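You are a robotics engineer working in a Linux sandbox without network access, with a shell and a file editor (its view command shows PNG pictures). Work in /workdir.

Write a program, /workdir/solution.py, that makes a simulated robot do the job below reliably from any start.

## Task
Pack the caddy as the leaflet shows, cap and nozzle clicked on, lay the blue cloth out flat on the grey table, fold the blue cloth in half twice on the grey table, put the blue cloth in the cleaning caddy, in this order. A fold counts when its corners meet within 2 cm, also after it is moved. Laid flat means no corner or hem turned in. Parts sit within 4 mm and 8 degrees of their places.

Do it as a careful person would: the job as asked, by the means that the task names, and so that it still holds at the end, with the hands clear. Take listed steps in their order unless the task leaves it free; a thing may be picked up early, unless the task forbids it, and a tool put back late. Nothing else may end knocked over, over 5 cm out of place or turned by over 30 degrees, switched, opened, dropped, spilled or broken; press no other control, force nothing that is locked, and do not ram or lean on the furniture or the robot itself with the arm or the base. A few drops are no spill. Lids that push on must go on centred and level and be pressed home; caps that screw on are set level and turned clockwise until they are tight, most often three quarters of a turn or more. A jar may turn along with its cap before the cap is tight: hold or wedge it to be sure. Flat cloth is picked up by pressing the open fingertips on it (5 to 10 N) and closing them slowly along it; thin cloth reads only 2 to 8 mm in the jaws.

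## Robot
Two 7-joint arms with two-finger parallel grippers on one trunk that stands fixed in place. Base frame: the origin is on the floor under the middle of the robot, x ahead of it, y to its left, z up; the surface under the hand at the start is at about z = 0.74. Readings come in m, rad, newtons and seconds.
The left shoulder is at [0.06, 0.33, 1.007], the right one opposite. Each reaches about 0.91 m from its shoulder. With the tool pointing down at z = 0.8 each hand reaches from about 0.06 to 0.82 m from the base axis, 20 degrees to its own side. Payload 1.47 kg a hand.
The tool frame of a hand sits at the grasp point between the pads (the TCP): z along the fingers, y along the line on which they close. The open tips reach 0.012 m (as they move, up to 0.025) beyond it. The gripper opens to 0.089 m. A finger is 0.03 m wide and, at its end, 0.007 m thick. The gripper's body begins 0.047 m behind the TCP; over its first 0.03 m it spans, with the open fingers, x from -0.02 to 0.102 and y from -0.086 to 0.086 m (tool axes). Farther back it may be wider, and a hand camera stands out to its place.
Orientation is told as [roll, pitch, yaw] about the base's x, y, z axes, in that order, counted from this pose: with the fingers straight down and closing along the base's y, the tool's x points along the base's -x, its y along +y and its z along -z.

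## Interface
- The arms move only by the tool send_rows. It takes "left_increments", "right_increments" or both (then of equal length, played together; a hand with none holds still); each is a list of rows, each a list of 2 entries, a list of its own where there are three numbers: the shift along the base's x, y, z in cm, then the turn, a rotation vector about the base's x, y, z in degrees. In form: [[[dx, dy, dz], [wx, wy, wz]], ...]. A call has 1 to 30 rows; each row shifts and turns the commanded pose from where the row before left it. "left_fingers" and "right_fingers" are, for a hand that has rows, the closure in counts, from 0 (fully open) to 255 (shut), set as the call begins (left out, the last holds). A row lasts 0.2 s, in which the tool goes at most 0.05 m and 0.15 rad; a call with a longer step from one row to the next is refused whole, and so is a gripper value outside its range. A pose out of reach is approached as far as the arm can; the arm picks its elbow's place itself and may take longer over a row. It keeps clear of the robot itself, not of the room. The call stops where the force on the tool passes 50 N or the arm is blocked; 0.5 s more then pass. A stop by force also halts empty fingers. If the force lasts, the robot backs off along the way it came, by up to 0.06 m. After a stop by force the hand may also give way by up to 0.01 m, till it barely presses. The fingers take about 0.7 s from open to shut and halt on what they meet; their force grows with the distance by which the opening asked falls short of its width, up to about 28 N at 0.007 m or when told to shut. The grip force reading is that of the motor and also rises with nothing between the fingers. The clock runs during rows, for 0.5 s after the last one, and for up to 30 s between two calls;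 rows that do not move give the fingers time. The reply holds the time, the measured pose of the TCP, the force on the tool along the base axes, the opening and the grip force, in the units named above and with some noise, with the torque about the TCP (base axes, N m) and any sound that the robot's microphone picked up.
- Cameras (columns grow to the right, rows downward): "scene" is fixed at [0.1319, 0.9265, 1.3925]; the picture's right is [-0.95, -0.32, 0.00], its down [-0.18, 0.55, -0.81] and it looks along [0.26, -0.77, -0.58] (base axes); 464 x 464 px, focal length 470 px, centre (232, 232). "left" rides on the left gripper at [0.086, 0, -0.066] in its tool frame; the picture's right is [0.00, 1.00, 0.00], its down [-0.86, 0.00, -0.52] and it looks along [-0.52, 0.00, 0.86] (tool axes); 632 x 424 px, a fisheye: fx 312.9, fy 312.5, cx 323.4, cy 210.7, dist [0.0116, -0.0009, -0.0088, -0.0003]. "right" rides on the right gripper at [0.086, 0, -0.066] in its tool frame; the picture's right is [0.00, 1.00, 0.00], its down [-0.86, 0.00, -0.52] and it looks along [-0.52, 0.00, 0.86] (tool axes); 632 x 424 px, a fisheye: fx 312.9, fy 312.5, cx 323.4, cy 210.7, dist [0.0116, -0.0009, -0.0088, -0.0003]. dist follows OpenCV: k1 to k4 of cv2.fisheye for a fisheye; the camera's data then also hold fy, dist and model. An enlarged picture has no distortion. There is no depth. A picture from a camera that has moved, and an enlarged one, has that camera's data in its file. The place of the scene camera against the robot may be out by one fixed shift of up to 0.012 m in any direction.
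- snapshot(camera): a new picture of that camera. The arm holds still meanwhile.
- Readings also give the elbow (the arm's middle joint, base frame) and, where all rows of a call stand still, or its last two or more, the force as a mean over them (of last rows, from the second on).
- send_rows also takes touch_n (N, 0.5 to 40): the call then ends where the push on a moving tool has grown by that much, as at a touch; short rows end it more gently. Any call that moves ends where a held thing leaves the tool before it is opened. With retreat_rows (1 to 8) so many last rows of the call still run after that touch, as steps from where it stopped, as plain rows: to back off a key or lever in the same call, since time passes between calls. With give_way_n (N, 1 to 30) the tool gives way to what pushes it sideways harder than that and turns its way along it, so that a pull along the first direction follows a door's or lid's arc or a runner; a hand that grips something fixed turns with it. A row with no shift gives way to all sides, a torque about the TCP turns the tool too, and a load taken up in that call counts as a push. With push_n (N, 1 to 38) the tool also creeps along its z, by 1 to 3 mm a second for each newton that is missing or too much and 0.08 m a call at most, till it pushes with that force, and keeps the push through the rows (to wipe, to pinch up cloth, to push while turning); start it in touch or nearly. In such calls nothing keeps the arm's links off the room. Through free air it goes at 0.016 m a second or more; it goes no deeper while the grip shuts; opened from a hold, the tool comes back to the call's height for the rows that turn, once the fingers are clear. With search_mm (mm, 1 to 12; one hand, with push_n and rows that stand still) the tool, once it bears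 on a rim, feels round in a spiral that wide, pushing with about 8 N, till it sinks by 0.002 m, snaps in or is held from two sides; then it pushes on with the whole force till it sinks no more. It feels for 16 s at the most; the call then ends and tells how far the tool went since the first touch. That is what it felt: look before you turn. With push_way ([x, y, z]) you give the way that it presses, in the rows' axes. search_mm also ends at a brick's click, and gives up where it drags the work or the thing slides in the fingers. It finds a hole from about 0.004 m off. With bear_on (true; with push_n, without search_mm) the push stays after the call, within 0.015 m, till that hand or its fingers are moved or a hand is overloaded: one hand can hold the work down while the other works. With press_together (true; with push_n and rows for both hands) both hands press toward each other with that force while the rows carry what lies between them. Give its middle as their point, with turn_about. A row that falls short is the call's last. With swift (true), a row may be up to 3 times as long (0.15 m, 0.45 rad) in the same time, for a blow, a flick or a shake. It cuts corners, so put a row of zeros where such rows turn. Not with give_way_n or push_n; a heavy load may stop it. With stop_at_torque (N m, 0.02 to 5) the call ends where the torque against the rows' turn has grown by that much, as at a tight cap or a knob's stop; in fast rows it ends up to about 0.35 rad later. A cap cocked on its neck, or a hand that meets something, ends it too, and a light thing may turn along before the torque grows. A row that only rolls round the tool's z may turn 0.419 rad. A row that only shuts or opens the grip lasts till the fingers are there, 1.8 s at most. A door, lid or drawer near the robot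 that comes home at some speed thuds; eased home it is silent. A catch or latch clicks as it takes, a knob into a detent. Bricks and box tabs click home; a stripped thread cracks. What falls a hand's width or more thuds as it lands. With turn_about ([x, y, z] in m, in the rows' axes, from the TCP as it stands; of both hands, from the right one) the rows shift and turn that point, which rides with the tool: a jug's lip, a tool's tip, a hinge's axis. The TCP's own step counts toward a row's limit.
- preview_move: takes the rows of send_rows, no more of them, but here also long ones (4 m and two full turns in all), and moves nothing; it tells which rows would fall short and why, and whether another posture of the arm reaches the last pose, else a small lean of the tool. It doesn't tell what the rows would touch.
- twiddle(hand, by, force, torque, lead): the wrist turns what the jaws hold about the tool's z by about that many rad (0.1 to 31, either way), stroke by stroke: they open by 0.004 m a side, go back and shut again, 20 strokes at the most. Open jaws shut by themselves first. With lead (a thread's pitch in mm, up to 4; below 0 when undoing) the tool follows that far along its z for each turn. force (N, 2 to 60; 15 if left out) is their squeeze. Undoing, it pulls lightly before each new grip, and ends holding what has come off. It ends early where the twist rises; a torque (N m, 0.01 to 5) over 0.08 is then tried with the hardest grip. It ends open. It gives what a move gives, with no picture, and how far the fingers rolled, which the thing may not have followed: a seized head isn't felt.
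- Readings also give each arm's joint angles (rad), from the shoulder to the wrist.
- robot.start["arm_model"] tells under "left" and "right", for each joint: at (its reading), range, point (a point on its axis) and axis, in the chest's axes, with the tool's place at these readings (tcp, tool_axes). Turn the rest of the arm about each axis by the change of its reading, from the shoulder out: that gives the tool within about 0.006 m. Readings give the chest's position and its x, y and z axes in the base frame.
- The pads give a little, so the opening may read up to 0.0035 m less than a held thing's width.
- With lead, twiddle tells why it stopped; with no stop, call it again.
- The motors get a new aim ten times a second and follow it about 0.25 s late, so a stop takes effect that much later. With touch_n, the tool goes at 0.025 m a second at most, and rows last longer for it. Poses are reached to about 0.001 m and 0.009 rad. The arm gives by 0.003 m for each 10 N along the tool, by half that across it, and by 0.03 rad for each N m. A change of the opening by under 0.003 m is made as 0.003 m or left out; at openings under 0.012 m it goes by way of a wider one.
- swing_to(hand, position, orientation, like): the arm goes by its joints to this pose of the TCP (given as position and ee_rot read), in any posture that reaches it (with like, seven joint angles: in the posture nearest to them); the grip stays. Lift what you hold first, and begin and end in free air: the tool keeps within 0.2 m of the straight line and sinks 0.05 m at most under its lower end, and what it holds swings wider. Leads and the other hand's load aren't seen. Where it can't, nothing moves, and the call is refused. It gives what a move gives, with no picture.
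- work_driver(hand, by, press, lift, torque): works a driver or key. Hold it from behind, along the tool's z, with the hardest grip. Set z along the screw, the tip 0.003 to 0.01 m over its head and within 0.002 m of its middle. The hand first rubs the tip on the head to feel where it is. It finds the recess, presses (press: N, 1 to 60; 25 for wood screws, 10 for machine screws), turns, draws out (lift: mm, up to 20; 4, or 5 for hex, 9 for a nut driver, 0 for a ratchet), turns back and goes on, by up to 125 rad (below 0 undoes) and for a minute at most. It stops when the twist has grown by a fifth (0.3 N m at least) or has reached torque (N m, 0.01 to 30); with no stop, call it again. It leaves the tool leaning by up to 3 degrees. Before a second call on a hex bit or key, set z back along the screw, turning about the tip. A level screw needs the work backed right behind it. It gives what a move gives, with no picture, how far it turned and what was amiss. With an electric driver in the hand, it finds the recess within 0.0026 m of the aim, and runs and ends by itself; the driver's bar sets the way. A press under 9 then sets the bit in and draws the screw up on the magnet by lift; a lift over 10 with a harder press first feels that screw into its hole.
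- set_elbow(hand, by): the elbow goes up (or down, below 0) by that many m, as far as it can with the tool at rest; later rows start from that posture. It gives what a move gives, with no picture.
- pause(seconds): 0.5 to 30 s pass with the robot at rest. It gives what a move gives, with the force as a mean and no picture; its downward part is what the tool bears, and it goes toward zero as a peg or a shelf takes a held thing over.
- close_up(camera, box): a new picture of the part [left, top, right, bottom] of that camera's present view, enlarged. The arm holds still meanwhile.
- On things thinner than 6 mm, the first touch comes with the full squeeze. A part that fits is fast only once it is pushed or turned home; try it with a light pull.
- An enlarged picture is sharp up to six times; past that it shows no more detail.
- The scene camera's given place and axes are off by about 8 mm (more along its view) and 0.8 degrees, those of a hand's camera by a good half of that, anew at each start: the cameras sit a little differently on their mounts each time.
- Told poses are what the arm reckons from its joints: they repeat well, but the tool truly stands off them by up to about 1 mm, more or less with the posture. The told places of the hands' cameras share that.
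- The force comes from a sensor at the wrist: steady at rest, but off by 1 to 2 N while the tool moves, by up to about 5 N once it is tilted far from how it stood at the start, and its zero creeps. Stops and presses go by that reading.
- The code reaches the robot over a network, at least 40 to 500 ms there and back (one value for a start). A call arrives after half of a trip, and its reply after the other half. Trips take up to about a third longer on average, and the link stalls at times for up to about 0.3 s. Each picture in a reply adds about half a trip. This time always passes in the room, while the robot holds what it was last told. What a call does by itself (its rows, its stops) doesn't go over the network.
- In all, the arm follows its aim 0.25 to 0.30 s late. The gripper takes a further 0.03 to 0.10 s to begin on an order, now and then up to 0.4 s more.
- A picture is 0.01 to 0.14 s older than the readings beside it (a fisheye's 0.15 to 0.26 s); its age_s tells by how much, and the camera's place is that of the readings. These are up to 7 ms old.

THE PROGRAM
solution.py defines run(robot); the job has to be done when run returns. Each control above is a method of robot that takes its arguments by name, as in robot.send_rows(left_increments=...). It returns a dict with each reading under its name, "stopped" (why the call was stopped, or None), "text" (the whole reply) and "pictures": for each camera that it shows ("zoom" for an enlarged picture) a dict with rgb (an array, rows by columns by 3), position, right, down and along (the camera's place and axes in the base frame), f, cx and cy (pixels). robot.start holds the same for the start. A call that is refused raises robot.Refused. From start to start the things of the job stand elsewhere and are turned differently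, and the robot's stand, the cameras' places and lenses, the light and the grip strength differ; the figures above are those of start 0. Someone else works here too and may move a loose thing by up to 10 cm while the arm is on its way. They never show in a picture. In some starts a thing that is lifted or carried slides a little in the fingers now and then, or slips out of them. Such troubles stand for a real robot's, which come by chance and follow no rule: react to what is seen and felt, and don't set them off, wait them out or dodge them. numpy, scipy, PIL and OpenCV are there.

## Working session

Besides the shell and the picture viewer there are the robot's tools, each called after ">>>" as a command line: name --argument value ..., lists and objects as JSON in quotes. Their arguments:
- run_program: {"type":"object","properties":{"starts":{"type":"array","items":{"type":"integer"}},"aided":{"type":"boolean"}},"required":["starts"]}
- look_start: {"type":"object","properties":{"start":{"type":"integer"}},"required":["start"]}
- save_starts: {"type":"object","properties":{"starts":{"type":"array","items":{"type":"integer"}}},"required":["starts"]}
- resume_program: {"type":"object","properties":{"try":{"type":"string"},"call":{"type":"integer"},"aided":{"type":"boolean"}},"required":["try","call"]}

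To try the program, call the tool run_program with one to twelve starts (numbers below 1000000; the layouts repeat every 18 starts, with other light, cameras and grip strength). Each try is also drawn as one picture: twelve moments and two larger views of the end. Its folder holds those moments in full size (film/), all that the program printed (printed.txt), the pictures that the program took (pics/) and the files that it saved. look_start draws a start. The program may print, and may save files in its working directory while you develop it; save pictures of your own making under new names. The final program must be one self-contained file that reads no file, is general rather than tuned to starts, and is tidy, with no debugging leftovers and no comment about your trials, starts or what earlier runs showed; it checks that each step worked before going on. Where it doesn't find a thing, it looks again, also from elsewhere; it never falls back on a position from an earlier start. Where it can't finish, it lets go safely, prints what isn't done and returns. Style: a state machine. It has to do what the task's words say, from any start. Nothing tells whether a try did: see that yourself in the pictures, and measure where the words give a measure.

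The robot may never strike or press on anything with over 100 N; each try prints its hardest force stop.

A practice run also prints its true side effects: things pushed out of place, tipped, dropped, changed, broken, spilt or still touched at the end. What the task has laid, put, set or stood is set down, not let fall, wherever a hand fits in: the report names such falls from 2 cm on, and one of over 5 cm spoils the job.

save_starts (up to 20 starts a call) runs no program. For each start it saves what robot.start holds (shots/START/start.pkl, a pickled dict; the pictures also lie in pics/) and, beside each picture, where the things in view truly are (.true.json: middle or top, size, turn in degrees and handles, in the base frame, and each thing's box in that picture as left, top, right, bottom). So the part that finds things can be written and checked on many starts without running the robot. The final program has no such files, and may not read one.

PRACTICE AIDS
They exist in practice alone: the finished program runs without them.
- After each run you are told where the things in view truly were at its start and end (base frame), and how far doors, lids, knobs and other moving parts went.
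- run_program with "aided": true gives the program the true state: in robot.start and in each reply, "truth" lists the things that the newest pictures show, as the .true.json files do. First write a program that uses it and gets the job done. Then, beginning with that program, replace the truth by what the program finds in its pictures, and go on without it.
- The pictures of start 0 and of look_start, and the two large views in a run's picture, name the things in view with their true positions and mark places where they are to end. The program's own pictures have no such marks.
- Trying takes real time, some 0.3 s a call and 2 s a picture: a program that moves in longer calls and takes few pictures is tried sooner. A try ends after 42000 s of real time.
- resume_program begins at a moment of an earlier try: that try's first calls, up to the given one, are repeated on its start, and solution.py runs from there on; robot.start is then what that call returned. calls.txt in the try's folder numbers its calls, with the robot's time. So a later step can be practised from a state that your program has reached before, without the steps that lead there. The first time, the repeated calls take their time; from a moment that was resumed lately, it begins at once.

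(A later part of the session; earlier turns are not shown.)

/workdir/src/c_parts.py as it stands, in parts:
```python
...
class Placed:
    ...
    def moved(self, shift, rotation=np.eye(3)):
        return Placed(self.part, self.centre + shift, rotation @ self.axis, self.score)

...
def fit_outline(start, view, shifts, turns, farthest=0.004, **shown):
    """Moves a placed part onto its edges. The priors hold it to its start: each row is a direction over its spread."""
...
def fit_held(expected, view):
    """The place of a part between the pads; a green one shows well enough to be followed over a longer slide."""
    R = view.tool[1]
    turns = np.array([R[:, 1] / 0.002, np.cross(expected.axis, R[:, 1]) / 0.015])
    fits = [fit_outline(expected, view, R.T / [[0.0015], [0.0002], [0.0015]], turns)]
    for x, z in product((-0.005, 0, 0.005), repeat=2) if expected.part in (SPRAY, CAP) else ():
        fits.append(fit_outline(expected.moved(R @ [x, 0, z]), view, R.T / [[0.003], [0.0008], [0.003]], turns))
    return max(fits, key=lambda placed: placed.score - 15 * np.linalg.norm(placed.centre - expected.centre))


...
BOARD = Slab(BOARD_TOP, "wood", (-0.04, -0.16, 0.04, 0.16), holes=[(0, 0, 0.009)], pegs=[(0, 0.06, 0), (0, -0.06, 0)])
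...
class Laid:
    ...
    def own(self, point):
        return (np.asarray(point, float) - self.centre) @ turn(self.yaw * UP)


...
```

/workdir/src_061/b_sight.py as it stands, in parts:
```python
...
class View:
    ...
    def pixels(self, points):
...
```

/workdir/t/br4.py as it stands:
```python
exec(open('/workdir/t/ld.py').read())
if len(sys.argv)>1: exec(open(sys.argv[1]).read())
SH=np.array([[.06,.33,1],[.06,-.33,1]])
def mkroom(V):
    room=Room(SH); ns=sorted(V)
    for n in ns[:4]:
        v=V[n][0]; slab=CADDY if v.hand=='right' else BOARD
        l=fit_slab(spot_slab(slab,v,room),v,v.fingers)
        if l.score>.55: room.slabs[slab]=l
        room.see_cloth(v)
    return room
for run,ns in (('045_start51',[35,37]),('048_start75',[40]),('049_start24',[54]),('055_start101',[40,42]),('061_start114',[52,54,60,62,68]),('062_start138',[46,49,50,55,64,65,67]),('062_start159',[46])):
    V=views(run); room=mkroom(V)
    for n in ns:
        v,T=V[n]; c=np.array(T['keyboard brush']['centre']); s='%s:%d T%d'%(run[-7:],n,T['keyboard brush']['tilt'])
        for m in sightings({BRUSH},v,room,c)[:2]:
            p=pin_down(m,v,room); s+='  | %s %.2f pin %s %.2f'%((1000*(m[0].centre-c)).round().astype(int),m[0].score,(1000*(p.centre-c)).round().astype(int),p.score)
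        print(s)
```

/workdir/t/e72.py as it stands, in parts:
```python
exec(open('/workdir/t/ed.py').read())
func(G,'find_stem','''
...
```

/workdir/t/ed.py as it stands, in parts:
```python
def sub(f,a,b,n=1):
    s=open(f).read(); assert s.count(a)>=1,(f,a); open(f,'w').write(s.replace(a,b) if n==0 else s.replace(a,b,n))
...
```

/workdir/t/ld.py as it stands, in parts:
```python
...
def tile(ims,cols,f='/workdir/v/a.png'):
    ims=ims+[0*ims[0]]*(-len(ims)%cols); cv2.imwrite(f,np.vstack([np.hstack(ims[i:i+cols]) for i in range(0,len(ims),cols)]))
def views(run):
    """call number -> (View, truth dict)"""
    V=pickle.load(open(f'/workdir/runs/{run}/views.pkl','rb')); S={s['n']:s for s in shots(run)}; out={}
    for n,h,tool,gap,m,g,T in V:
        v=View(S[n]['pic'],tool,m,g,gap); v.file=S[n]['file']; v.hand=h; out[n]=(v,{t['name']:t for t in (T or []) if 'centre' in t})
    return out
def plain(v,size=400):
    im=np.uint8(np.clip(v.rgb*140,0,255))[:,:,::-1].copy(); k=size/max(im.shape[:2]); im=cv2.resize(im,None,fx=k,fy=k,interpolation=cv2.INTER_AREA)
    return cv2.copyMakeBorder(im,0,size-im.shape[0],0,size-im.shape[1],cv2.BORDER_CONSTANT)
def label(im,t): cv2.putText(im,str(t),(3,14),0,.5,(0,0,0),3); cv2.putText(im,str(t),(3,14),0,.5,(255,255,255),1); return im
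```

```bash
cd /workdir; cat exp/c1.py exp/full.py exp/nz5.py; cat src/dev.py src/dev2.py; cat t/np3.py; cat t/ld.py; cat t/cs.py; cat t/ed.py
```

```text
def ti(v): return np.round(1000*np.asarray(v)).astype(int)
def CT():
    t=truth('blue cloth'); return (np.array(t['own_corners']),t) if t else (None,None)
def cloth_line():
    C,t=CT()
    if C is None: return ''
    d=lambda i,j:np.linalg.norm(C[i]-C[j]); sp=max(d(i,j) for i in range(4) for j in range(4))
    s='open %.2f top %d '%(t['lies_open'],1000*(t['top_z']-.74))
    if sp<.1: m=at_height(C.mean(0),C[:,2].min()); return s+'SPREAD xy %d 3d %d %s at %s'%(1000*max(np.linalg.norm((p-q)[:2]) for p in C for q in C),1000*sp,ti(C-m).tolist(),ti(m))
    for a,b,c,e in((0,3,1,2),(0,1,3,2)):
        if d(a,b)+d(c,e)<.15: return s+'MISS %d %d %s %s'%(1000*d(a,b),1000*d(c,e),ti(C[b]-C[a]),ti(C[e]-C[c]))
    return s+'C %s'%ti(C-[0,0,.74]).tolist()
def cerr(c):
    C,t=CT()
    if c is None: return 'None'
    if C is None: return '?'
    e=np.linalg.norm((C-c.point)[:,:2],axis=1); return ('C%d%s'%(e.argmin(),ti(c.point-C[e.argmin()])[:2]) if e.min()<.025 else '--')+' s%.2f'%c.score
def _quad(s,q,*a): say('      quad',None if q is None else 'len %s dents %s tips %s %s'%(ti(q.lengths),ti(q.dents),ti(np.linalg.norm(q.tips-q.points,axis=1)),[cerr(Corner(p,0,0))[:-6] for p in q.points]),'#%d'%_N[0])
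wrap(Folder,'look_at_folded',_quad)
wrap(Folder,'holds_cloth',lambda s,r,hs:say('      holds',[(h[0],round(1000*s.body.gap(h),1),round(float(s.body.at(h)[2]),4)) for h in hs]))
wrap(ClothPlanner,'strip_place',lambda s,r,*a:say('      strip',r.middle-.087*r.out,'turn %d'%np.degrees(azimuth_of(-r.out))))
wrap(ClothPlanner,'stowing',lambda s,r,*a:say('      stow way %d own %s cam %d ease %.2f'%(np.degrees(azimuth_of(r[1])),np.sign(s.room.slabs[CADDY].own(s.room.slabs[CADDY].centre+r[1]))[:2],np.degrees(azimuth_of(r[0][0][1][:,0])),s.ease([{'right':r[0]}],.04)[0])))
CLOTHLIM=[4,260]
def drive2(job,state,stop=None):
    try:
        while state and state.__name__!=stop:
            b=job.body; n=state.__name__
            if n=='after_packing': job.t0=b.reading['time_s']
            if hasattr(job,'t0'):
                say('#%d t=%.0f real=%.0f %s'%(_N[0],b.reading['time_s'],time.time()-_T0,n.upper()),'gaps %.1f %.1f apart %d'%(1000*b.gap('left'),1000*b.gap('right'),1000*np.linalg.norm(b.at('left')-b.at('right'))),cloth_line())
                if b.reading['time_s']-job.t0>CLOTHLIM[1] or job.attempts['find two corners of the cloth']>CLOTHLIM[0]: raise GiveUp('dev limit')
            else:
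                h=job.trip.hand if job.trip else 'left'
                say('#%d t=%.1f real=%.0f %s %s | %s %s gap %.1f'%(_N[0],b.reading['time_s'],time.time()-_T0,n.upper(),getattr(job.part,'name',''),h[0],b.at(h),1000*b.gap(h)))
                if b.reading['time_s']>LIMIT[0] or sum(job.attempts.values())>LIMIT[1] or any(v>LIMIT[2] for k,v in job.attempts.items() if k.startswith('find')):
                    say('GIVEUP dev limit',dict(job.attempts)); print('RIGID LIMIT',job.part.name)
                    if job.held is not None: raise GiveUp('holding')
                    state=job.after_packing; continue
            try: state=state()
            except GiveUp as e:
                if hasattr(job,'t0'): raise
                say('GIVEUP',e); print('GIVEUP',e); state=job.after_packing
    except GiveUp as e: say('GIVEUP',e); print('GIVEUP',e)
    finally: pickle.dump(_VIEWS,open('views.pkl','wb'))
    print(len(job.room.packed),'packed',job.steps_done,'done t=%.0f'%job.body.reading['time_s'],cloth_line()[:60])
class ClothOnly(Folder):
    def next_part(self): return self.after_packing
wrap(Outline,'square_corner',lambda s,r,*a:say('      square',cerr(r),'blunt %d'%(1000*s.distance_to(r.point)) if r else '',cloth_line()[14:],'#%d'%_N[0]))
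wrap(Worker,'confirm_slab',lambda s,r,sl,*a:hasattr(s,'t0') and say('      confirm',r,'%.2f'%s.room.slabs[sl].score,s.room.slabs[sl].centre,(truth('cleaning caddy') or {}).get('centre')))
def rep(j,tag): say('      REP',tag,'gap %.1f z %.3f'%(1000*j.body.gap('right'),j.body.at('right')[2]),cloth_line())
wrap(Folder,'see_pinch',lambda s,r,h,*a:say('      pinch',h,cerr(r),'#%d'%_N[0]))
def _ch(s,r,pl,o):
    al=sorted([*s.whole_hems(o),*s.part_hems(o)],key=lambda h:-h[0])
    say('      choose',r.__name__,[(h[0],cerr(p),'' if p.at_corner else 'P') for h,p in s.pinches.items()],*(['out %d'%np.degrees(azimuth_of(s.hem.out)),ti(s.hem.middle)[:2]] if s.hem else []),'#%d'%_N[0],'top',*['%.2f/%d %s %s;'%(m,w,cerr(p['left'])[:2],cerr(p['right'])[:2]) for m,w,p,_ in al[:3]])
wrap(Folder,'choose_hem',_ch)
wrap(Folder,'see_overhang',lambda s,r,e:say('      overhang',None if r is None else ti(r)[:2],'expected',ti(e)[:2],'tip',ti(s.body.at('right')-under_edge(.194,0,.7205)[0]),'C',ti(CT()[0]).tolist() if CT()[0] is not None else '','#%d'%_N[0]))
CLOTHLIM[:]=[5,340]
def experiment(robot):
    j=Folder(robot); drive2(j,j.look_round)
def _stem(s,r,h,p,R):
    t,b=truth('blower nozzle'),truth('air blower')
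    say('      STEM',r,*(['off',mm(np.array(t['centre'])-b['centre']),'tilt',t['tilt']] if t and b else []))
wrap(Packer,'find_stem',_stem)

# ---- dev helpers
import time, pickle, traceback
np.set_printoptions(precision=4,suppress=True,linewidth=220)
_LOG=open('log.txt','w'); _T0=time.time(); _N=[0]; _CALLS=[]; _LAST=[None]
def say(*a):
    print(*a,file=_LOG); _LOG.flush()
_call=Body.call
def _logged(self,name,**k):
    r=_call(self,name,**k); _N[0]+=1; _LAST[0]=r
    _CALLS.append((_N[0],name,k,{a:b for a,b in r.items() if a not in('pictures',)},None))
    if r.get('stopped'): say('   #%d %s STOP %s'%(_N[0],name,r['stopped'][:110]))
    extra=[l for l in r['text'].split('\n') if not l.startswith(('left_','right_','chest','time_s','left joints','right joints','taken')) and 'of its own' not in l and 'stops so far' not in l and l[:40]!=(r.get('stopped') or '')[:40] and l.strip()]
    if extra: say('   #%d %s TEXT %s'%(_N[0],name,' | '.join(extra)[:300]))
    return r
Body.call=_logged
def show(b,tag,hands=HANDS):
    r=b.reading
    say('#%d t=%.1f real=%.0f %s'%(_N[0],r['time_s'],time.time()-_T0,tag),*['| %s %s F%s gap %.4f gf %.0f'%(h[0],r[h+'_position'],r[h+'_force'],r[h+'_finger_gap'],r[h+'_grip_force']) for h in hands])
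def truth(name,r=None):
    for t in (r or _LAST[0]).get('truth',[]):
        if t['name']==name and 'centre' in t: return t
def zoom(b,cam,point,half):
    v=View(b.robot.start['pictures'][cam]); u=v.pixels(point)
    if cam!='scene':
        p0,R0=np.array(b.robot.start[cam+'_position']),Rotation.from_euler('xyz',b.robot.start[cam+'_ee_rot']).as_matrix()@TOOL_DOWN
        p,R=b.pose(cam); u=v.pixels(p0+R0@R.T@(np.asarray(point)-p))
    H,W=v.rgb.shape[:2]; u=np.clip(u,half,[W-half,H-half])
    return b.call('close_up',camera=cam,box=[int(u[0]-half),int(u[1]-half),int(u[0]+half),int(u[1]+half)])
def dump(): pickle.dump(_CALLS,open('calls.pkl','wb'))
import os
START=int(os.getcwd().split('start')[-1].split('_')[0])
def layout(robot):
    c=truth('blue cloth',robot.start)['centre']
    C=[[0.446,-0.007],[0.441,0.025],[0.444,-0.023],[0.359,-0.024],[0.41,0.029],[0.45,0.09],[0.413,-0.066],[0.484,-0.026],[0.444,-0.012],[0.418,0.067],[0.441,0.042],[0.369,-0.01],[0.493,-0.031],[0.392,-0.056],[0.391,0.142],[0.462,0.008],[0.454,-0.088],[0.444,-0.077]]
    return int(np.argmin(np.linalg.norm(np.array(C)-c[:2],axis=1)))
def run(robot):
    try: experiment(robot)
    except Exception: say(traceback.format_exc()); print(traceback.format_exc()[-300:])
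    dump()

# ---- dev wrappers
TN={SPRAY:'screen spray',BLOWER:'air blower',CAP:'spray cap',NOZZLE:'blower nozzle',BRUSH:'keyboard brush'}
def mm(v): return np.round(1000*np.asarray(v),1)
def err(p):
    t=truth(TN[p.part]) if p is not None else None
    if p is None: return 'None'
    return '%s s%.2f %s t%.1f'%(p.part.name,p.score,p.centre,np.degrees(p.tilt))+(' ERR%s T%d'%(mm(p.centre-t['centre']),t['tilt']) if t else '')
_VIEWS=[]
def wrap(cls,name,after):
    f=getattr(cls,name)
    def g(self,*a,**k):
        r=f(self,*a,**k); after(self,r,*a,**k); return r
    g.__name__=name; setattr(cls,name,g)
def hold(h): return 'az%d ln%d c%.2f o%d'%(np.degrees(azimuth_of(np.cross(UP,h.R[:,1])))%360,np.degrees(np.arctan2(h.R[2,0],-h.R[2,2])),h.cost,1000*h.opening)
def trip(t): return 'NO PLAN' if t is None else '%s g%d/%d %.2f: %s > %s'%(t.hand,np.degrees(t.grip.slant),1000*t.grip.height,t.cost,hold(t.pick),hold(t.place))+(' FINAL' if t.final else ' @%.2f,%.2f'%tuple(t.target.centre[:2]))
wrap(Packer,'plan',lambda s,r:say('      plan',trip(r)))
wrap(Packer,'see_part',lambda s,r,*a:say('      see',err(r)))
_sh=Packer.see_held
def _see_held(s,v):
    n=s.in_hand(); r=_sh(s,v); say('      held nominal',err(n),'| fit',err(r),'d_tool',mm((r.centre-n.centre)@v.tool[1]),'dang %.1f'%np.degrees(angle(r.axis,n.axis))); return r
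Packer.see_held=_see_held
wrap(Packer,'press',lambda s,r,h,f,*a,**k:say('      press',f,k,'z %.4f'%s.body.at(h)[2],'F',s.body.force(h),'gap %.1f'%(1000*s.body.gap(h)),s.clicked,(truth(TN[s.part]) or {}).get('centre')))
wrap(Worker,'change_posture',lambda s,r,h,*a:say('      change_posture',h,s.body.at(h),s.body.joints(h)))
def _seat(s,r,v):
    t=truth('cleaning caddy'); l=s.room.slabs[CADDY]; line='      seat %s caddy s%.2f'%(r,l.score)
    if t and s.part in HOLES: line+=' hole ERR%s'%mm(l.place([*HOLES[s.part][:2],0])-Laid(CADDY,at_height(t['centre'],.769),np.radians(t['yaw'])).place([*HOLES[s.part][:2],0]))
    if s.part in BASES: line+=' base '+err(s.room.parts[BASES[s.part][0]])
    say(line)
wrap(Packer,'see_seat',_seat)
wrap(Packer,'feel_down',lambda s,r,h,*a:say('      down %.1f'%(1000*r),'F',s.body.force(h)))
wrap(Packer,'is_seated',lambda s,r,p:say('      seated',r,err(p),'off',mm(p.centre-seat_of(p.part,s.room).centre)) if np.linalg.norm(p.centre-seat_of(p.part,s.room).centre)<.05 else None)
wrap(Worker,'see_slab',lambda s,r,slab,v,*a:say('      slab',slab.colour,r,*([s.room.slabs[slab].centre,round(np.degrees(s.room.slabs[slab].yaw)),'%.2f'%s.room.slabs[slab].score] if r else [])))
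wrap(Worker,'see_parts',lambda s,r,v:say('      parts',' | '.join(err(p) for k,p in s.room.parts.items() if k not in s.room.packed)))
wrap(Cameras,'calibrate',lambda s,r,h:say('      calib',h,mm(s.mounts[h][:3]),np.degrees(s.mounts[h][3:]).round(2),s.greys[h]))
def _travel(s,r,goals,*a,**k):
    for h,(p,R) in goals.items():
        if not r: say('      NOT ARRIVED',h,mm(s.body.at(h)-p),'q',s.body.joints(h),'want',s.body.arms[h].posture(p,R))
wrap(Worker,'travel',_travel)
def _look(s,v,h,*a,**k): _VIEWS.append((_N[0],h,v.tool,v.gap,s.mounts[h],s.greys[h],_LAST[0].get('truth')))
wrap(Cameras,'look',_look)
LIMIT=[480,70,4]
def drive(job,state):
    try:
        while state:
            h=job.trip.hand if getattr(job,'trip',None) else 'left'; b=job.body
            say('#%d t=%.1f real=%.0f %s %s | %s %s gap %.1f'%(_N[0],b.reading['time_s'],time.time()-_T0,state.__name__.upper(),getattr(job.part,'name',''),h[0],b.at(h),1000*b.gap(h)))
            if b.reading['time_s']>LIMIT[0] or sum(job.attempts.values())>LIMIT[1] or any(v>LIMIT[2] for k,v in job.attempts.items() if k.startswith('find')): raise GiveUp('dev limit %s'%dict(job.attempts))
            state=state()
    except GiveUp as e: say('GIVEUP',e); print('GIVEUP',e)
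    finally: pickle.dump(_VIEWS,open('views.pkl','wb'))
exec(open('/workdir/t/br4.py').read().split('for run,ns in')[0])
V=views('063_start171'); room=mkroom(V); print(room.slabs[BOARD].centre,np.degrees(room.slabs[BOARD].yaw))
for n in (90,91,95,96):
    v,T=V[n]; c=np.array(T['blower nozzle']['centre'])
    for m in sightings({NOZZLE},v,room,c)[:2]:
        p=pin_down(m,v,room); f=fit_resting(m[0],v); q=propped_up(f,v,room); part=NOZZLE
        foot, tip = v.on_level(v.pixels(f.at([0, part.length])), np.array([[TABLE + part.radii[1]], [BOARD_TOP + part.radii[-2]]]))
        print(n,'rough',(1000*(m[0].centre-c)).round(),'%.2f'%m[0].score,'rest %.2f'%f.score,'prop %.2f'%q.score,'pin',(1000*(p.centre-c)).round(),'%.2f'%p.score,'t%d'%np.degrees(p.tilt),'tip own',room.slabs[BOARD].own(tip)*1000,'len',1000*np.linalg.norm(tip-foot))
import sys,glob,json,pickle,os,time
for _f in sorted(glob.glob('/workdir/src/[a-f]_*.py')):
    if 'old' not in _f: exec(compile(open(_f).read(),_f,'exec'))
np.set_printoptions(precision=4,suppress=True,linewidth=200)
def shots(run):
    calls=[]; last=None
    for c in pickle.load(open(f'/workdir/runs/{run}/calls.pkl','rb')):
        if 'left_position' in c[3]: last=c[3]
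        if c[1] in('snapshot','close_up'): calls.append((c[0],c[1],c[2],{**(last or {}),**c[3]}))
    files=[f for f in sorted(glob.glob(f'/workdir/runs/{run}/pics/*.png'),key=lambda f:int(os.path.basename(f).split('_')[0])) if not os.path.basename(f).startswith('000_')]
    out=[]
    for c,f in zip(calls,files):
        d=json.load(open(f[:-4]+'.json')); d['rgb']=cv2.imread(f)[:,:,::-1].copy(); h=c[2]['camera']; r=c[3]
        pose=None if h=='scene' else (np.array(r[h+'_position']),Rotation.from_euler('xyz',r[h+'_ee_rot']).as_matrix()@TOOL_DOWN)
        out.append(dict(pic=d,hand=h,pose=pose,file=f,reading=r,n=c[0],args=c[2]))
    return out
def sample(img,px):
    px=np.asarray(px,np.float32); sh=px.shape[:-1]; p=px.reshape(-1,sh[-1],2)
    return cv2.remap(img,p[...,0],p[...,1],cv2.INTER_LINEAR,borderMode=cv2.BORDER_REPLICATE).reshape(sh+img.shape[2:])
CAM=np.array([.0864,0,-.066])
def corrected(s,m):
    v=View(s['pic']); R=s['pose'][1]; v.origin=v.origin+R@m[:3]; v.axes=v.axes@turn(R@m[3:6]).T
    if len(m)>6: v.focal=v.focal*(1+m[6])
    return v

def calibrated(run,cache={}):
    S=shots(run); out={}
    for h in HANDS:
        own=[s for s in S if s['hand']==h]; grey=table_grey(View(own[0]['pic']))
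        m0=rough_mount(View(own[0]['pic'],own[0]['pose'],grey=grey)); m,met=fine_mount([s['pic'] for s in own[3:5]],own[3]['pose'],m0,grey); out[h]=(m0,m,met,grey)
        for s in own: s['view']=View(s['pic'],s['pose'],m,grey)
    return S,out
NAMES=['screen spray','air blower','spray cap','blower nozzle','keyboard brush']
def partviews(S):
    out={n:[] for n in NAMES}; k=-1
    for s in S[10:]:
        if s['hand']=='right': k+=1
        else: out[NAMES[k]].append(s)
    return out
def load20(st):
    f=f'/workdir/t/c{st}.pkl'; S=shots(f'020_start{st}')
    if not os.path.exists(f): pickle.dump(calibrated(f'020_start{st}')[1],open(f,'wb'))
    o=pickle.load(open(f,'rb'))
    for s in S: s['view']=View(s['pic'],s['pose'],o[s['hand']][1],o[s['hand']][3])
    return S,pickle.load(open(f'/workdir/runs/020_start{st}/T.pkl','rb'))
PN=dict(zip(NAMES,(SPRAY,BLOWER,CAP,NOZZLE,BRUSH)))
def overlay(v,p,size=500,margin=25):
    im=np.uint8(np.clip(v.rgb*140,0,255))[:,:,::-1].copy(); P,N=p.outline(v); off,fall=edge_offsets(v,p.part.edge_image(v,p.cover(v)),P,N,.0015)
    px=v.pixels(P); a=v.pixels(p.rings()).reshape(-1,2); lo,hi=a.min(0)-margin,a.max(0)+margin; w=(hi-lo).max(); lo=(lo+hi)/2-w/2; k=size/w
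    im=cv2.warpAffine(im,np.float32([[k,0,-lo[0]*k],[0,k,-lo[1]*k]]),(size,size))
    for q,o,f in zip(px,off,fall): cv2.circle(im,tuple(np.int32((q-lo)*k+.5)),1,(255,255,255) if abs(o)<.0003 and f>.05 else (255,0,255) if f>.05 else (255,128,0),-1)
    return im
def tile(ims,cols,f='/workdir/v/a.png'):
    ims=ims+[0*ims[0]]*(-len(ims)%cols); cv2.imwrite(f,np.vstack([np.hstack(ims[i:i+cols]) for i in range(0,len(ims),cols)]))
def views(run):
    """call number -> (View, truth dict)"""
    V=pickle.load(open(f'/workdir/runs/{run}/views.pkl','rb')); S={s['n']:s for s in shots(run)}; out={}
    for n,h,tool,gap,m,g,T in V:
        v=View(S[n]['pic'],tool,m,g,gap); v.file=S[n]['file']; v.hand=h; out[n]=(v,{t['name']:t for t in (T or []) if 'centre' in t})
    return out
def plain(v,size=400):
    im=np.uint8(np.clip(v.rgb*140,0,255))[:,:,::-1].copy(); k=size/max(im.shape[:2]); im=cv2.resize(im,None,fx=k,fy=k,interpolation=cv2.INTER_AREA)
    return cv2.copyMakeBorder(im,0,size-im.shape[0],0,size-im.shape[1],cv2.BORDER_CONSTANT)
def label(im,t): cv2.putText(im,str(t),(3,14),0,.5,(0,0,0),3); cv2.putText(im,str(t),(3,14),0,.5,(255,255,255),1); return im
import re,glob,sys
for f in sorted(glob.glob('runs/%s*/log.txt'%sys.argv[1])):
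    out=[]
    for l in open(f):
        l=re.sub(r'\s+',' ',l).strip()
        m=re.match(r'#\d+ t=\d+ real=\d+ ([A-Z_]+) gaps (\S+) (\S+) apart (\d+)(.*)',l)
        if l.startswith('lift side'): out.append('sk'+l.split()[-1]+('' if abs(int(l.split()[2]))>150 else 'S'))
        if 'STOP' in l and 'passed' in l: out.append('!F')
        if not m: continue
        n,r=m.group(1),m.group(5)
        if n=='DRAW_OUT': out.append('L%s'%m.group(4))
        if n=='CHECK_FIRST_FOLD': out.append('F1'+(re.search(r'MISS \d+ \d+ (.*)',r).group(1).replace('[ ','[').replace('] [','|') if 'MISS' in r else '?'))
        if n=='CLOSE_SECOND_FOLD': out.append('g%s/%s'%m.group(2,3))
        if n in('CHECK_SECOND_FOLD','FINISH'): out.append(('F2' if n[0]=='C' else 'END')+('(%s,%s)'%re.search(r'xy (\d+) 3d (\d+)',r).groups() if 'SPREAD' in r else '?'))
        if n=='UNFOLD': out.append('U')
        if n=='DRAW_CLEAR': out.append('D')
        if n=='TAKE_HEM': out.append('T')
        if n=='TRAIL_CLOTH': out.append('TR')
        if n=='DRAW_OUT' and min(map(float,m.group(2,3)))<.8: out.append('LOST')
        if n=='HANG_CLOTH' and out[-1:]==['U']: out.append('u%s/%s'%m.group(2,3))
        if n=='FIND_CORNERS': out.append('.')
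    print(f[5:-8].replace('_start','_'),' '.join(out))
def sub(f,a,b,n=1):
    s=open(f).read(); assert s.count(a)>=1,(f,a); open(f,'w').write(s.replace(a,b) if n==0 else s.replace(a,b,n))
def func(f,name,new):
    """replace a def (method or function) by new text"""
    import re
    s=open(f).read(); m=re.search(r'^( *)def %s\('%name,s,re.M); assert m,(f,name); ind=len(m.group(1)); lines=s[m.start():].split('\n'); k=1
    while k<len(lines) and (not lines[k].strip() or len(lines[k])-len(lines[k].lstrip())>ind): k+=1
    while not lines[k-1].strip(): k-=1
    open(f,'w').write(s[:m.start()]+new.strip('\n')+'\n'+'\n'.join(lines[k:]))
A,B,C,D,E,F,G,H=['/workdir/src/'+n+'.py' for n in('a_base','b_sight','c_parts','d_room','e_plan','f_cloth','g_pack','h_fold')]
```

```bash
cd /workdir; cat > /tmp/e.py <<'EOF'
exec(open('/workdir/t/ed.py').read())
sub(C,"""        fits.append(fit_outline(expected.moved(R @ [x, 0, z]), view, R.T / [[0.003], [0.0008], [0.003]], turns))
    return""","""        slid = fit_outline(expected.moved(R @ [x, 0, z]), view, R.T / [[0.003], [0.0008], [0.003]], turns)
        fits += [slid] * (slid.score > 0.65)
    return""")
EOF
python3 /tmp/e.py; python3 t/np3.py; grep -n -A14 "NOZZLE\|nozzle" runs/063_start168/log.txt | sed -n 1,5p >/dev/null; awk '/FIND_PART nozzle/{f=1} f' runs/063_start168/log.txt | cut -c1-200 | head -50
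```

```text
[0.4569 0.3341 0.758 ] 107.36161100845621
90 rough [ 5. -8. 27.] 0.72 rest 0.24 prop 0.00 pin [-2.  6. -8.] 0.29 t100 tip own [  86.5689 -121.0724    2.    ] len 28.97663989656948
91 rough [ 6. -9. 27.] 0.73 rest 0.31 prop 0.00 pin [-2.  7. -8.] 0.41 t100 tip own [  82.8861 -120.7919    2.    ] len 28.111576849564173
95 rough [ 3.  4. -8.] 0.59 rest 0.42 prop 0.00 pin [ 2. -4. -5.] 0.50 t88 tip own [  51.4875 -121.3496    2.    ] len 32.40360632078699
96 rough [ 5.  4. -8.] 0.63 rest 0.41 prop 0.00 pin [ 1.  1. -8.] 0.41 t99 tip own [  51.5179 -119.1736    2.    ] len 32.569307838605816
#127 t=317.4 real=383 FIND_PART nozzle | r [ 0.5814 -0.4327  0.8692] gap 88.8
      slab wood True [0.4825 0.2875 0.758 ] 103 1.00
      parts nozzle s0.44 [0.5295 0.3091 0.7639] t100.0 ERR[-3.5 -0.9 -0.1] T100
#129 t=322.4 real=388 REACH_FOR_PART nozzle | r [ 0.5814 -0.4328  0.8692] gap 88.8
      plan right g-45/13 0.87: az15 ln55 c0.29 o34 > az285 ln-44 c0.16 o34 FINAL
      see None
#133 t=334.4 real=400 FIND_PART nozzle | r [0.476  0.2944 0.8243] gap 88.8
      slab wood True [0.4826 0.2884 0.758 ] 283 1.00
      parts nozzle s0.40 [0.54   0.3122 0.7809] t0.0 ERR[ 7.   2.2 16.9] T100
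      slab wood True [0.483  0.2878 0.758 ] 103 1.00
      parts nozzle s0.46 [0.53   0.3093 0.7639] t100.0 ERR[-3.  -0.7 -0.1] T100
      slab wood True [0.4823 0.2889 0.758 ] 284 1.00
      parts nozzle s0.46 [0.53   0.3093 0.7639] t100.0 ERR[-3.  -0.7 -0.1] T100
      slab wood True [0.4826 0.2891 0.758 ] 104 0.98
      parts nozzle s0.44 [0.5404 0.3128 0.7639] t100.0 ERR[ 7.4  2.8 -0.1] T100
      change_posture left [ 0.3002 -0.0002  1.0201] [ 1.119 -0.412  0.049  2.405 -0.574  0.997  1.449]
      slab tan True [ 0.4631 -0.4297  0.769 ] 199 0.87
      parts nozzle s0.41 [0.5393 0.3078 0.7639] t100.0 ERR[ 6.3 -2.2 -0.1] T100
      slab tan True [ 0.4624 -0.4293  0.769 ] 199 0.96
      parts nozzle s0.61 [0.2333 0.6486 0.7459] t100.0 ERR[-299.7  338.6  -18.1] T100
#149 t=377.6 real=442 REACH_FOR_PART nozzle | r [ 0.5401 -0.1498  1.0584] gap 88.8
      plan left g100/12 1.73: az14 ln0 c0.09 o34 > az300 ln0 c0.00 o34 @0.44,0.13
      change_posture left [0.2229 0.6463 1.02  ] [-1.101 -0.415  0.005  2.292  0.003  1.265 -0.834]
      see None
#154 t=392.9 real=454 FIND_PART nozzle | r [ 0.2504 -0.6403  1.0207] gap 88.8
      slab wood True [0.4824 0.289  0.758 ] 104 1.00
      parts nozzle s0.61 [0.2333 0.6486 0.7459] t100.0 ERR[-299.7  338.6  -18.1] T100
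      slab wood True [0.4823 0.2889 0.758 ] 104 1.00
      parts nozzle s0.61 [0.2333 0.6486 0.7459] t100.0 ERR[-299.7  338.6  -18.1] T100
      slab wood True [0.4822 0.288  0.758 ] 283 0.98
      parts nozzle s0.61 [0.2333 0.6486 0.7459] t100.0 ERR[-299.7  338.6  -18.1] T100
      slab wood True [0.4828 0.2879 0.758 ] 103 0.99
      parts nozzle s0.61 [0.2333 0.6486 0.7459] t100.0 ERR[-299.7  338.6  -18.1] T100
      change_posture left [ 0.3003 -0.      1.0196] [ 1.124 -0.407  0.045  2.4   -0.574  1.004  1.445]
      slab tan True [ 0.4632 -0.4297  0.769 ] 199 0.86
      parts nozzle s0.61 [0.2333 0.6486 0.7459] t100.0 ERR[-299.7  338.6  -18.1] T100
      slab tan True [ 0.4625 -0.4294  0.769 ] 199 0.94
      parts nozzle s0.58 [0.2349 0.6383 0.7459] t100.0 ERR[-298.1  328.3  -18.1] T100
#168 t=424.8 real=489 REACH_FOR_PART nozzle | r [ 0.5399 -0.1488  1.0589] gap 88.8
      plan left g-100/12 1.79: az180 ln0 c0.10 o34 > az120 ln0 c0.00 o34 @0.45,0.13
      see None
#172 t=440.6 real=503 FIND_PART nozzle | r [ 0.2503 -0.6406  1.02  ] gap 88.8
      change_posture left [0.3008 0.4703 1.0193] [-0.785 -1.124 -0.017  2.841  0.421  1.065 -0.929]
      slab wood True [0.4822 0.2893 0.758 ] 284 0.89
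      parts nozzle s0.58 [0.2349 0.6383 0.7459] t100.0 ERR[-298.1  328.3  -18.1] T100
      slab wood True [0.4822 0.2887 0.758 ] 104 1.00
      parts nozzle s0.58 [0.2349 0.6383 0.7459] t100.0 ERR[-298.1  328.3  -18.1] T100
      slab wood True [0.4826 0.2882 0.758 ] 283 1.00
      parts nozzle s0.56 [0.5397 0.3114 0.7809] t0.0 ERR[ 6.7  1.4 16.9] T100
#180 t=455.7 real=517 REACH_FOR_PART nozzle | r [ 0.2503 -0.6406  1.0199] gap 88.8
```

```bash
cd /workdir; cat src/d_room.py | sed -n 1,141p; cat t/br4.py | head -12; cat t/vs.py
```

```text
# ---------------------------------------------------------------- what stands in the way

CELL = 0.0025
GRID = np.dstack([*np.meshgrid(np.arange(440) * CELL - 0.1, np.arange(760) * CELL - 1.0), np.full((760, 440), TABLE)])


def to_cells(points):
    return (np.asarray(points)[..., :2] - GRID[0, 0, :2]) / CELL


def look_up(image, points):
    cells = np.clip(np.rint(to_cells(points)), 0, np.array(image.shape[::-1]) - 1).astype(int)
    return image[cells[..., 1], cells[..., 0]]


def paint(image, points, value):
    cv2.fillConvexPoly(image, cv2.convexHull(np.int32(16 * to_cells(points).reshape(-1, 2))), float(value), shift=4)
    return image


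def widened(image, margin):
    width = 2 * round(margin / CELL) + 1
    shape = cv2.MORPH_ELLIPSE if width < 20 else cv2.MORPH_RECT
    return cv2.dilate(image, cv2.getStructuringElement(shape, (width, width)) if width > 3 else np.ones((3, 3)))


class Room:
    """What stands on the table, as far as it has been seen, and how high it reaches."""

    def __init__(self, shoulders):
        self.slabs, self.parts, self.packed = {}, {}, set()
        self.cloth, self.cloth_top = np.zeros(GRID.shape[:2], bool), TABLE + 0.075
        x, y = GRID[..., 0], GRID[..., 1]
        basket, desk = 0.1 * ((x > 0.69) & (y < -0.2)), 0.2 * ((x > 0.6) & (y < -0.7))
        robot = 0.33 * ((x < 0.03) & (np.abs(y) < 0.4))
        self.fixed = np.float32(TABLE + np.max([basket, desk, robot], axis=0))
        for shoulder in shoulders:
            paint(self.fixed, shoulder + 0.07 * SPOKES, 0.92)

    def lay(self, laid):
        """Notes a slab's new place; the packed parts go along with the caddy."""
        old = self.slabs.get(laid.slab)
        for part in self.packed if laid.slab is CADDY else ():
            placed = self.parts[part]
            shift = laid.place(old.own(placed.centre)) - placed.centre
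            self.parts[part] = placed.moved(shift * [1, 1, 0], turn((laid.yaw - old.yaw) * UP))
        self.slabs[laid.slab] = laid

    def doubt(self, placed):
        """How much it counts against a sighting that it is far from where the part was last seen, or from the board."""
        known = self.parts.get(placed.part, self.slabs.get(BOARD))
        return 0.0 if known is None else 0.6 * min(np.linalg.norm((placed.centre - known.centre)[:2]), 0.4) ** 1.5

    def floors(self):
        """The height of the table and of the wooden things on it."""
        image = np.full(GRID.shape[:2], TABLE, np.float32)
        for slab, laid in self.slabs.items():
            paint(image, laid.place(slab.outline), slab.top)
            for hollow in slab.pockets + [[x, y, 0] + radius * SPOKES for x, y, radius in slab.holes]:
                paint(image, laid.place(hollow), HOLE_FLOOR)
        return image

    def supports(self, point, radius):
        """The heights that a part near that point may rest at."""
        around = point + radius * np.linspace(0, 1, 7)[:, None, None] * SPOKES
        heights = {round(float(height), 3) for height in np.unique(look_up(self.floors(), around))}
        return sorted(heights | (set(np.arange(TABLE + 0.01, self.cloth_top, 0.02)) if self.on_cloth(point) else set()))

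    def on_cloth(self, point):
        return look_up(self.cloth, point + 0.03 * SPOKES).mean() > 0.45

    def bears(self, placed, within):
        """Whether there is something at the right height under the part's weight."""
        foot = placed.centre[2] - placed.part.rise(placed.axis)
        weight = placed.at(placed.part.length * (0.35 if placed.part is NOZZLE else 0.5))
        if placed.part is BRUSH and placed.axis[2] > 0.9 and abs(foot - HOLE_FLOOR) > 0.003:
            return False
        return self.on_cloth(weight) or bool((np.abs(np.array(self.supports(weight, within)) - foot) < 0.003).any())

    def heights(self, but=(), leaflet_from=0.74, with_cloth=True):
        leaflet = TABLE + np.clip(1.4 * (GRID[..., 0] - leaflet_from), 0, 0.3) * (GRID[..., 1] < 0.27)
        inward = CELL * cv2.distanceTransform(np.uint8(self.cloth), cv2.DIST_L2, 5)
        cloth = np.minimum(TABLE + 0.004 * self.cloth + 1.5 * inward, self.cloth_top if with_cloth else TABLE)
        image = np.float32(np.max([self.floors(), self.fixed, leaflet, cloth], axis=0))
        for slab, laid in self.slabs.items():
            if slab.pegs:
                paint(image, min(laid.place(slab.pegs), key=lambda peg: peg[0]) + 0.004 * SPOKES, slab.top + 0.009)
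        for rings in (placed.rings() for part, placed in self.parts.items() if part not in but):
            for pair in zip(rings, rings[1:]):
                image = np.maximum(image, paint(np.zeros_like(image), np.array(pair), np.max(pair, axis=(0, 1))[2]))
        return image

    def hides(self, view, but=None):
        """Where the packed parts stand in a picture."""
        covers = [self.parts[part].cover(view) for part in self.packed if part is not but]
        width = 2 * round(0.002 / view.grain(view.on_level(view.size / 2, TABLE))) + 1
        return cv2.dilate(np.uint8(np.any(covers + [0 * view.fingers], axis=0)), np.ones((width, width))) > 0

    def see_cloth(self, view):
        level = GRID + 0.015 * UP
        shown = view.sample(view.fingers, level) < 0.5
        blue = np.uint8(view.sample(view.coloured("blue") & view.on_table, level) > 0.5)
        self.cloth[shown] = cv2.morphologyEx(blue, cv2.MORPH_OPEN, np.ones((3, 3)))[shown] > 0


def box_points(xs, ys, zs, spacing):
    return np.array(list(product(*(np.linspace(a, b, int(abs(b - a) / spacing) + 2) for a, b in (xs, ys, zs)))))


def hand_shape(narrow, wide):
    """Points on the fingers and on the rest of the hand, in the tool frame, over a range of openings."""
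    tip, inner, outer = tip_length(narrow), narrow / 2, wide / 2
    fingers = box_points((-0.015, 0.015), (inner, outer + 0.0075), (tip - 0.04, tip), 0.009)
    rest = np.r_[box_points((-0.02, 0.02), (outer, outer + 0.042), (-0.075, tip - 0.046), 0.02),
                 box_points((-0.02, 0.102), (0.0, 0.025), (-0.09, -0.047), 0.024),
                 box_points((-0.038, 0.038), (0.0, 0.05), (-0.15, -0.08), 0.026),
                 box_points((-0.042, 0.042), (0.0, 0.04), (-0.29, -0.17), 0.03)]
    return tuple(np.r_[points, points * [1, -1, 1]] for points in (fingers, rest))


class Obstacles:
    """Heights round the table, widened by several margins, and how far a hand keeps above them."""

    def __init__(self, heights):
        self.maps = {margin: widened(heights, margin) for margin in (0.0025, 0.008, 0.02, 0.045)}

    def above(self, points, margin):
        return (points[..., 2] - look_up(self.maps[margin], points)).min(-1)

    def clearance(self, p, R, points, margin):
        """For each pose, the least height over the obstacles of points that ride with the tool."""
        return self.above(p[:, None] + points @ R.transpose(0, 2, 1), margin)

    def arm_clearance(self, arm, q):
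        """The least height over the obstacles of the forearm and of the wrist with its motors."""
        _, _, joints, axes = arm.forward(np.nan_to_num(q))
        wrist, across = joints[:, 5], 0.08 * axes[:, 5]
        ends = (joints[:, 3], wrist), (joints[:, 6] - 0.06 * axes[:, 6], wrist), (wrist - across, wrist + across)
        return self.above(np.concatenate([np.linspace(*pair, 4, axis=1) for pair in ends], axis=1), 0.045) - 0.055
exec(open('/workdir/t/ld.py').read())
if len(sys.argv)>1: exec(open(sys.argv[1]).read())
SH=np.array([[.06,.33,1],[.06,-.33,1]])
def mkroom(V):
    room=Room(SH); ns=sorted(V)
    for n in ns[:4]:
        v=V[n][0]; slab=CADDY if v.hand=='right' else BOARD
        l=fit_slab(spot_slab(slab,v,room),v,v.fingers)
        if l.score>.55: room.slabs[slab]=l
        room.see_cloth(v)
    return room
for run,ns in (('045_start51',[35,37]),('048_start75',[40]),('049_start24',[54]),('055_start101',[40,42]),('061_start114',[52,54,60,62,68]),('062_start138',[46,49,50,55,64,65,67]),('062_start159',[46])):
exec(open('/workdir/t/ld.py').read())
# vs.py cols size run:n,n ...
cols,size=int(sys.argv[1]),int(sys.argv[2]); ims=[]
for a in sys.argv[3:]:
    run,ns=a.split(':'); V=views(run); keys=sorted(V)
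    for n in ns.split(','):
        n=int(n); n=keys[n] if n<0 else n
        if n not in V: print('no',n,keys); continue
        v,T=V[n]; im=plain(v,size); k=size/max(v.size)
        for i,c in enumerate(T.get('blue cloth',{}).get('own_corners',[])):
            q=v.pixels(c)*k; cv2.circle(im,(int(q[0]),int(q[1])),2,(0,0,255),-1); cv2.putText(im,str(i),(int(q[0])+3,int(q[1])-3),0,.4,(0,255,255))
        ims.append(label(im,run[4:].replace('start','')+':%d'%n))
tile(ims,cols)
```

```bash
cd /workdir; cat > t/np4.py <<'EOF'
exec(open('/workdir/t/br4.py').read().split('for run,ns in')[0])
ims=[]
for run,ns in (('063_start171',(90,91,95,96)),('063_start168',(128,131,132,133,135,137,183))):
    V=views(run); room=mkroom(V)
    print(run,[k for k in V if 126<k<190])
    for n in ns:
        if n not in V: continue
        v,T=V[n]; t=T.get('blower nozzle')
        im=plain(v,400); k=400/max(v.size)
        if t:
            q=v.pixels(np.array(t['centre']))*k; cv2.circle(im,(int(q[0]),int(q[1])),2,(0,0,255),-1); print(n,t['centre'],t['tilt'],room.slabs[BOARD].own(t['centre']))
        ims.append(label(im,run[-3:]+':%d'%n))
tile(ims,4)
EOF
python3 t/np4.py
```

```text
063_start171 [134, 135, 137, 138, 145, 146, 150, 151, 153, 160, 165, 166, 169, 172, 174, 182, 187]
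90 [0.553, 0.427, 0.754] 72 [ 0.06   -0.1195 -0.004 ]
91 [0.553, 0.427, 0.754] 72 [ 0.06   -0.1195 -0.004 ]
95 [0.553, 0.427, 0.754] 72 [ 0.06   -0.1195 -0.004 ]
96 [0.553, 0.427, 0.754] 72 [ 0.06   -0.1195 -0.004 ]
063_start168 [127, 129, 132, 133, 137, 139, 141, 143, 146, 149, 153, 154, 156, 158, 160, 162, 165, 168, 171, 172, 176, 178, 180, 182, 184]
132 [0.533, 0.31, 0.764] 100 [-0.0097  0.0539  0.006 ]
133 [0.533, 0.31, 0.764] 100 [-0.0097  0.0539  0.006 ]
137 [0.533, 0.31, 0.764] 100 [-0.0097  0.0539  0.006 ]
```

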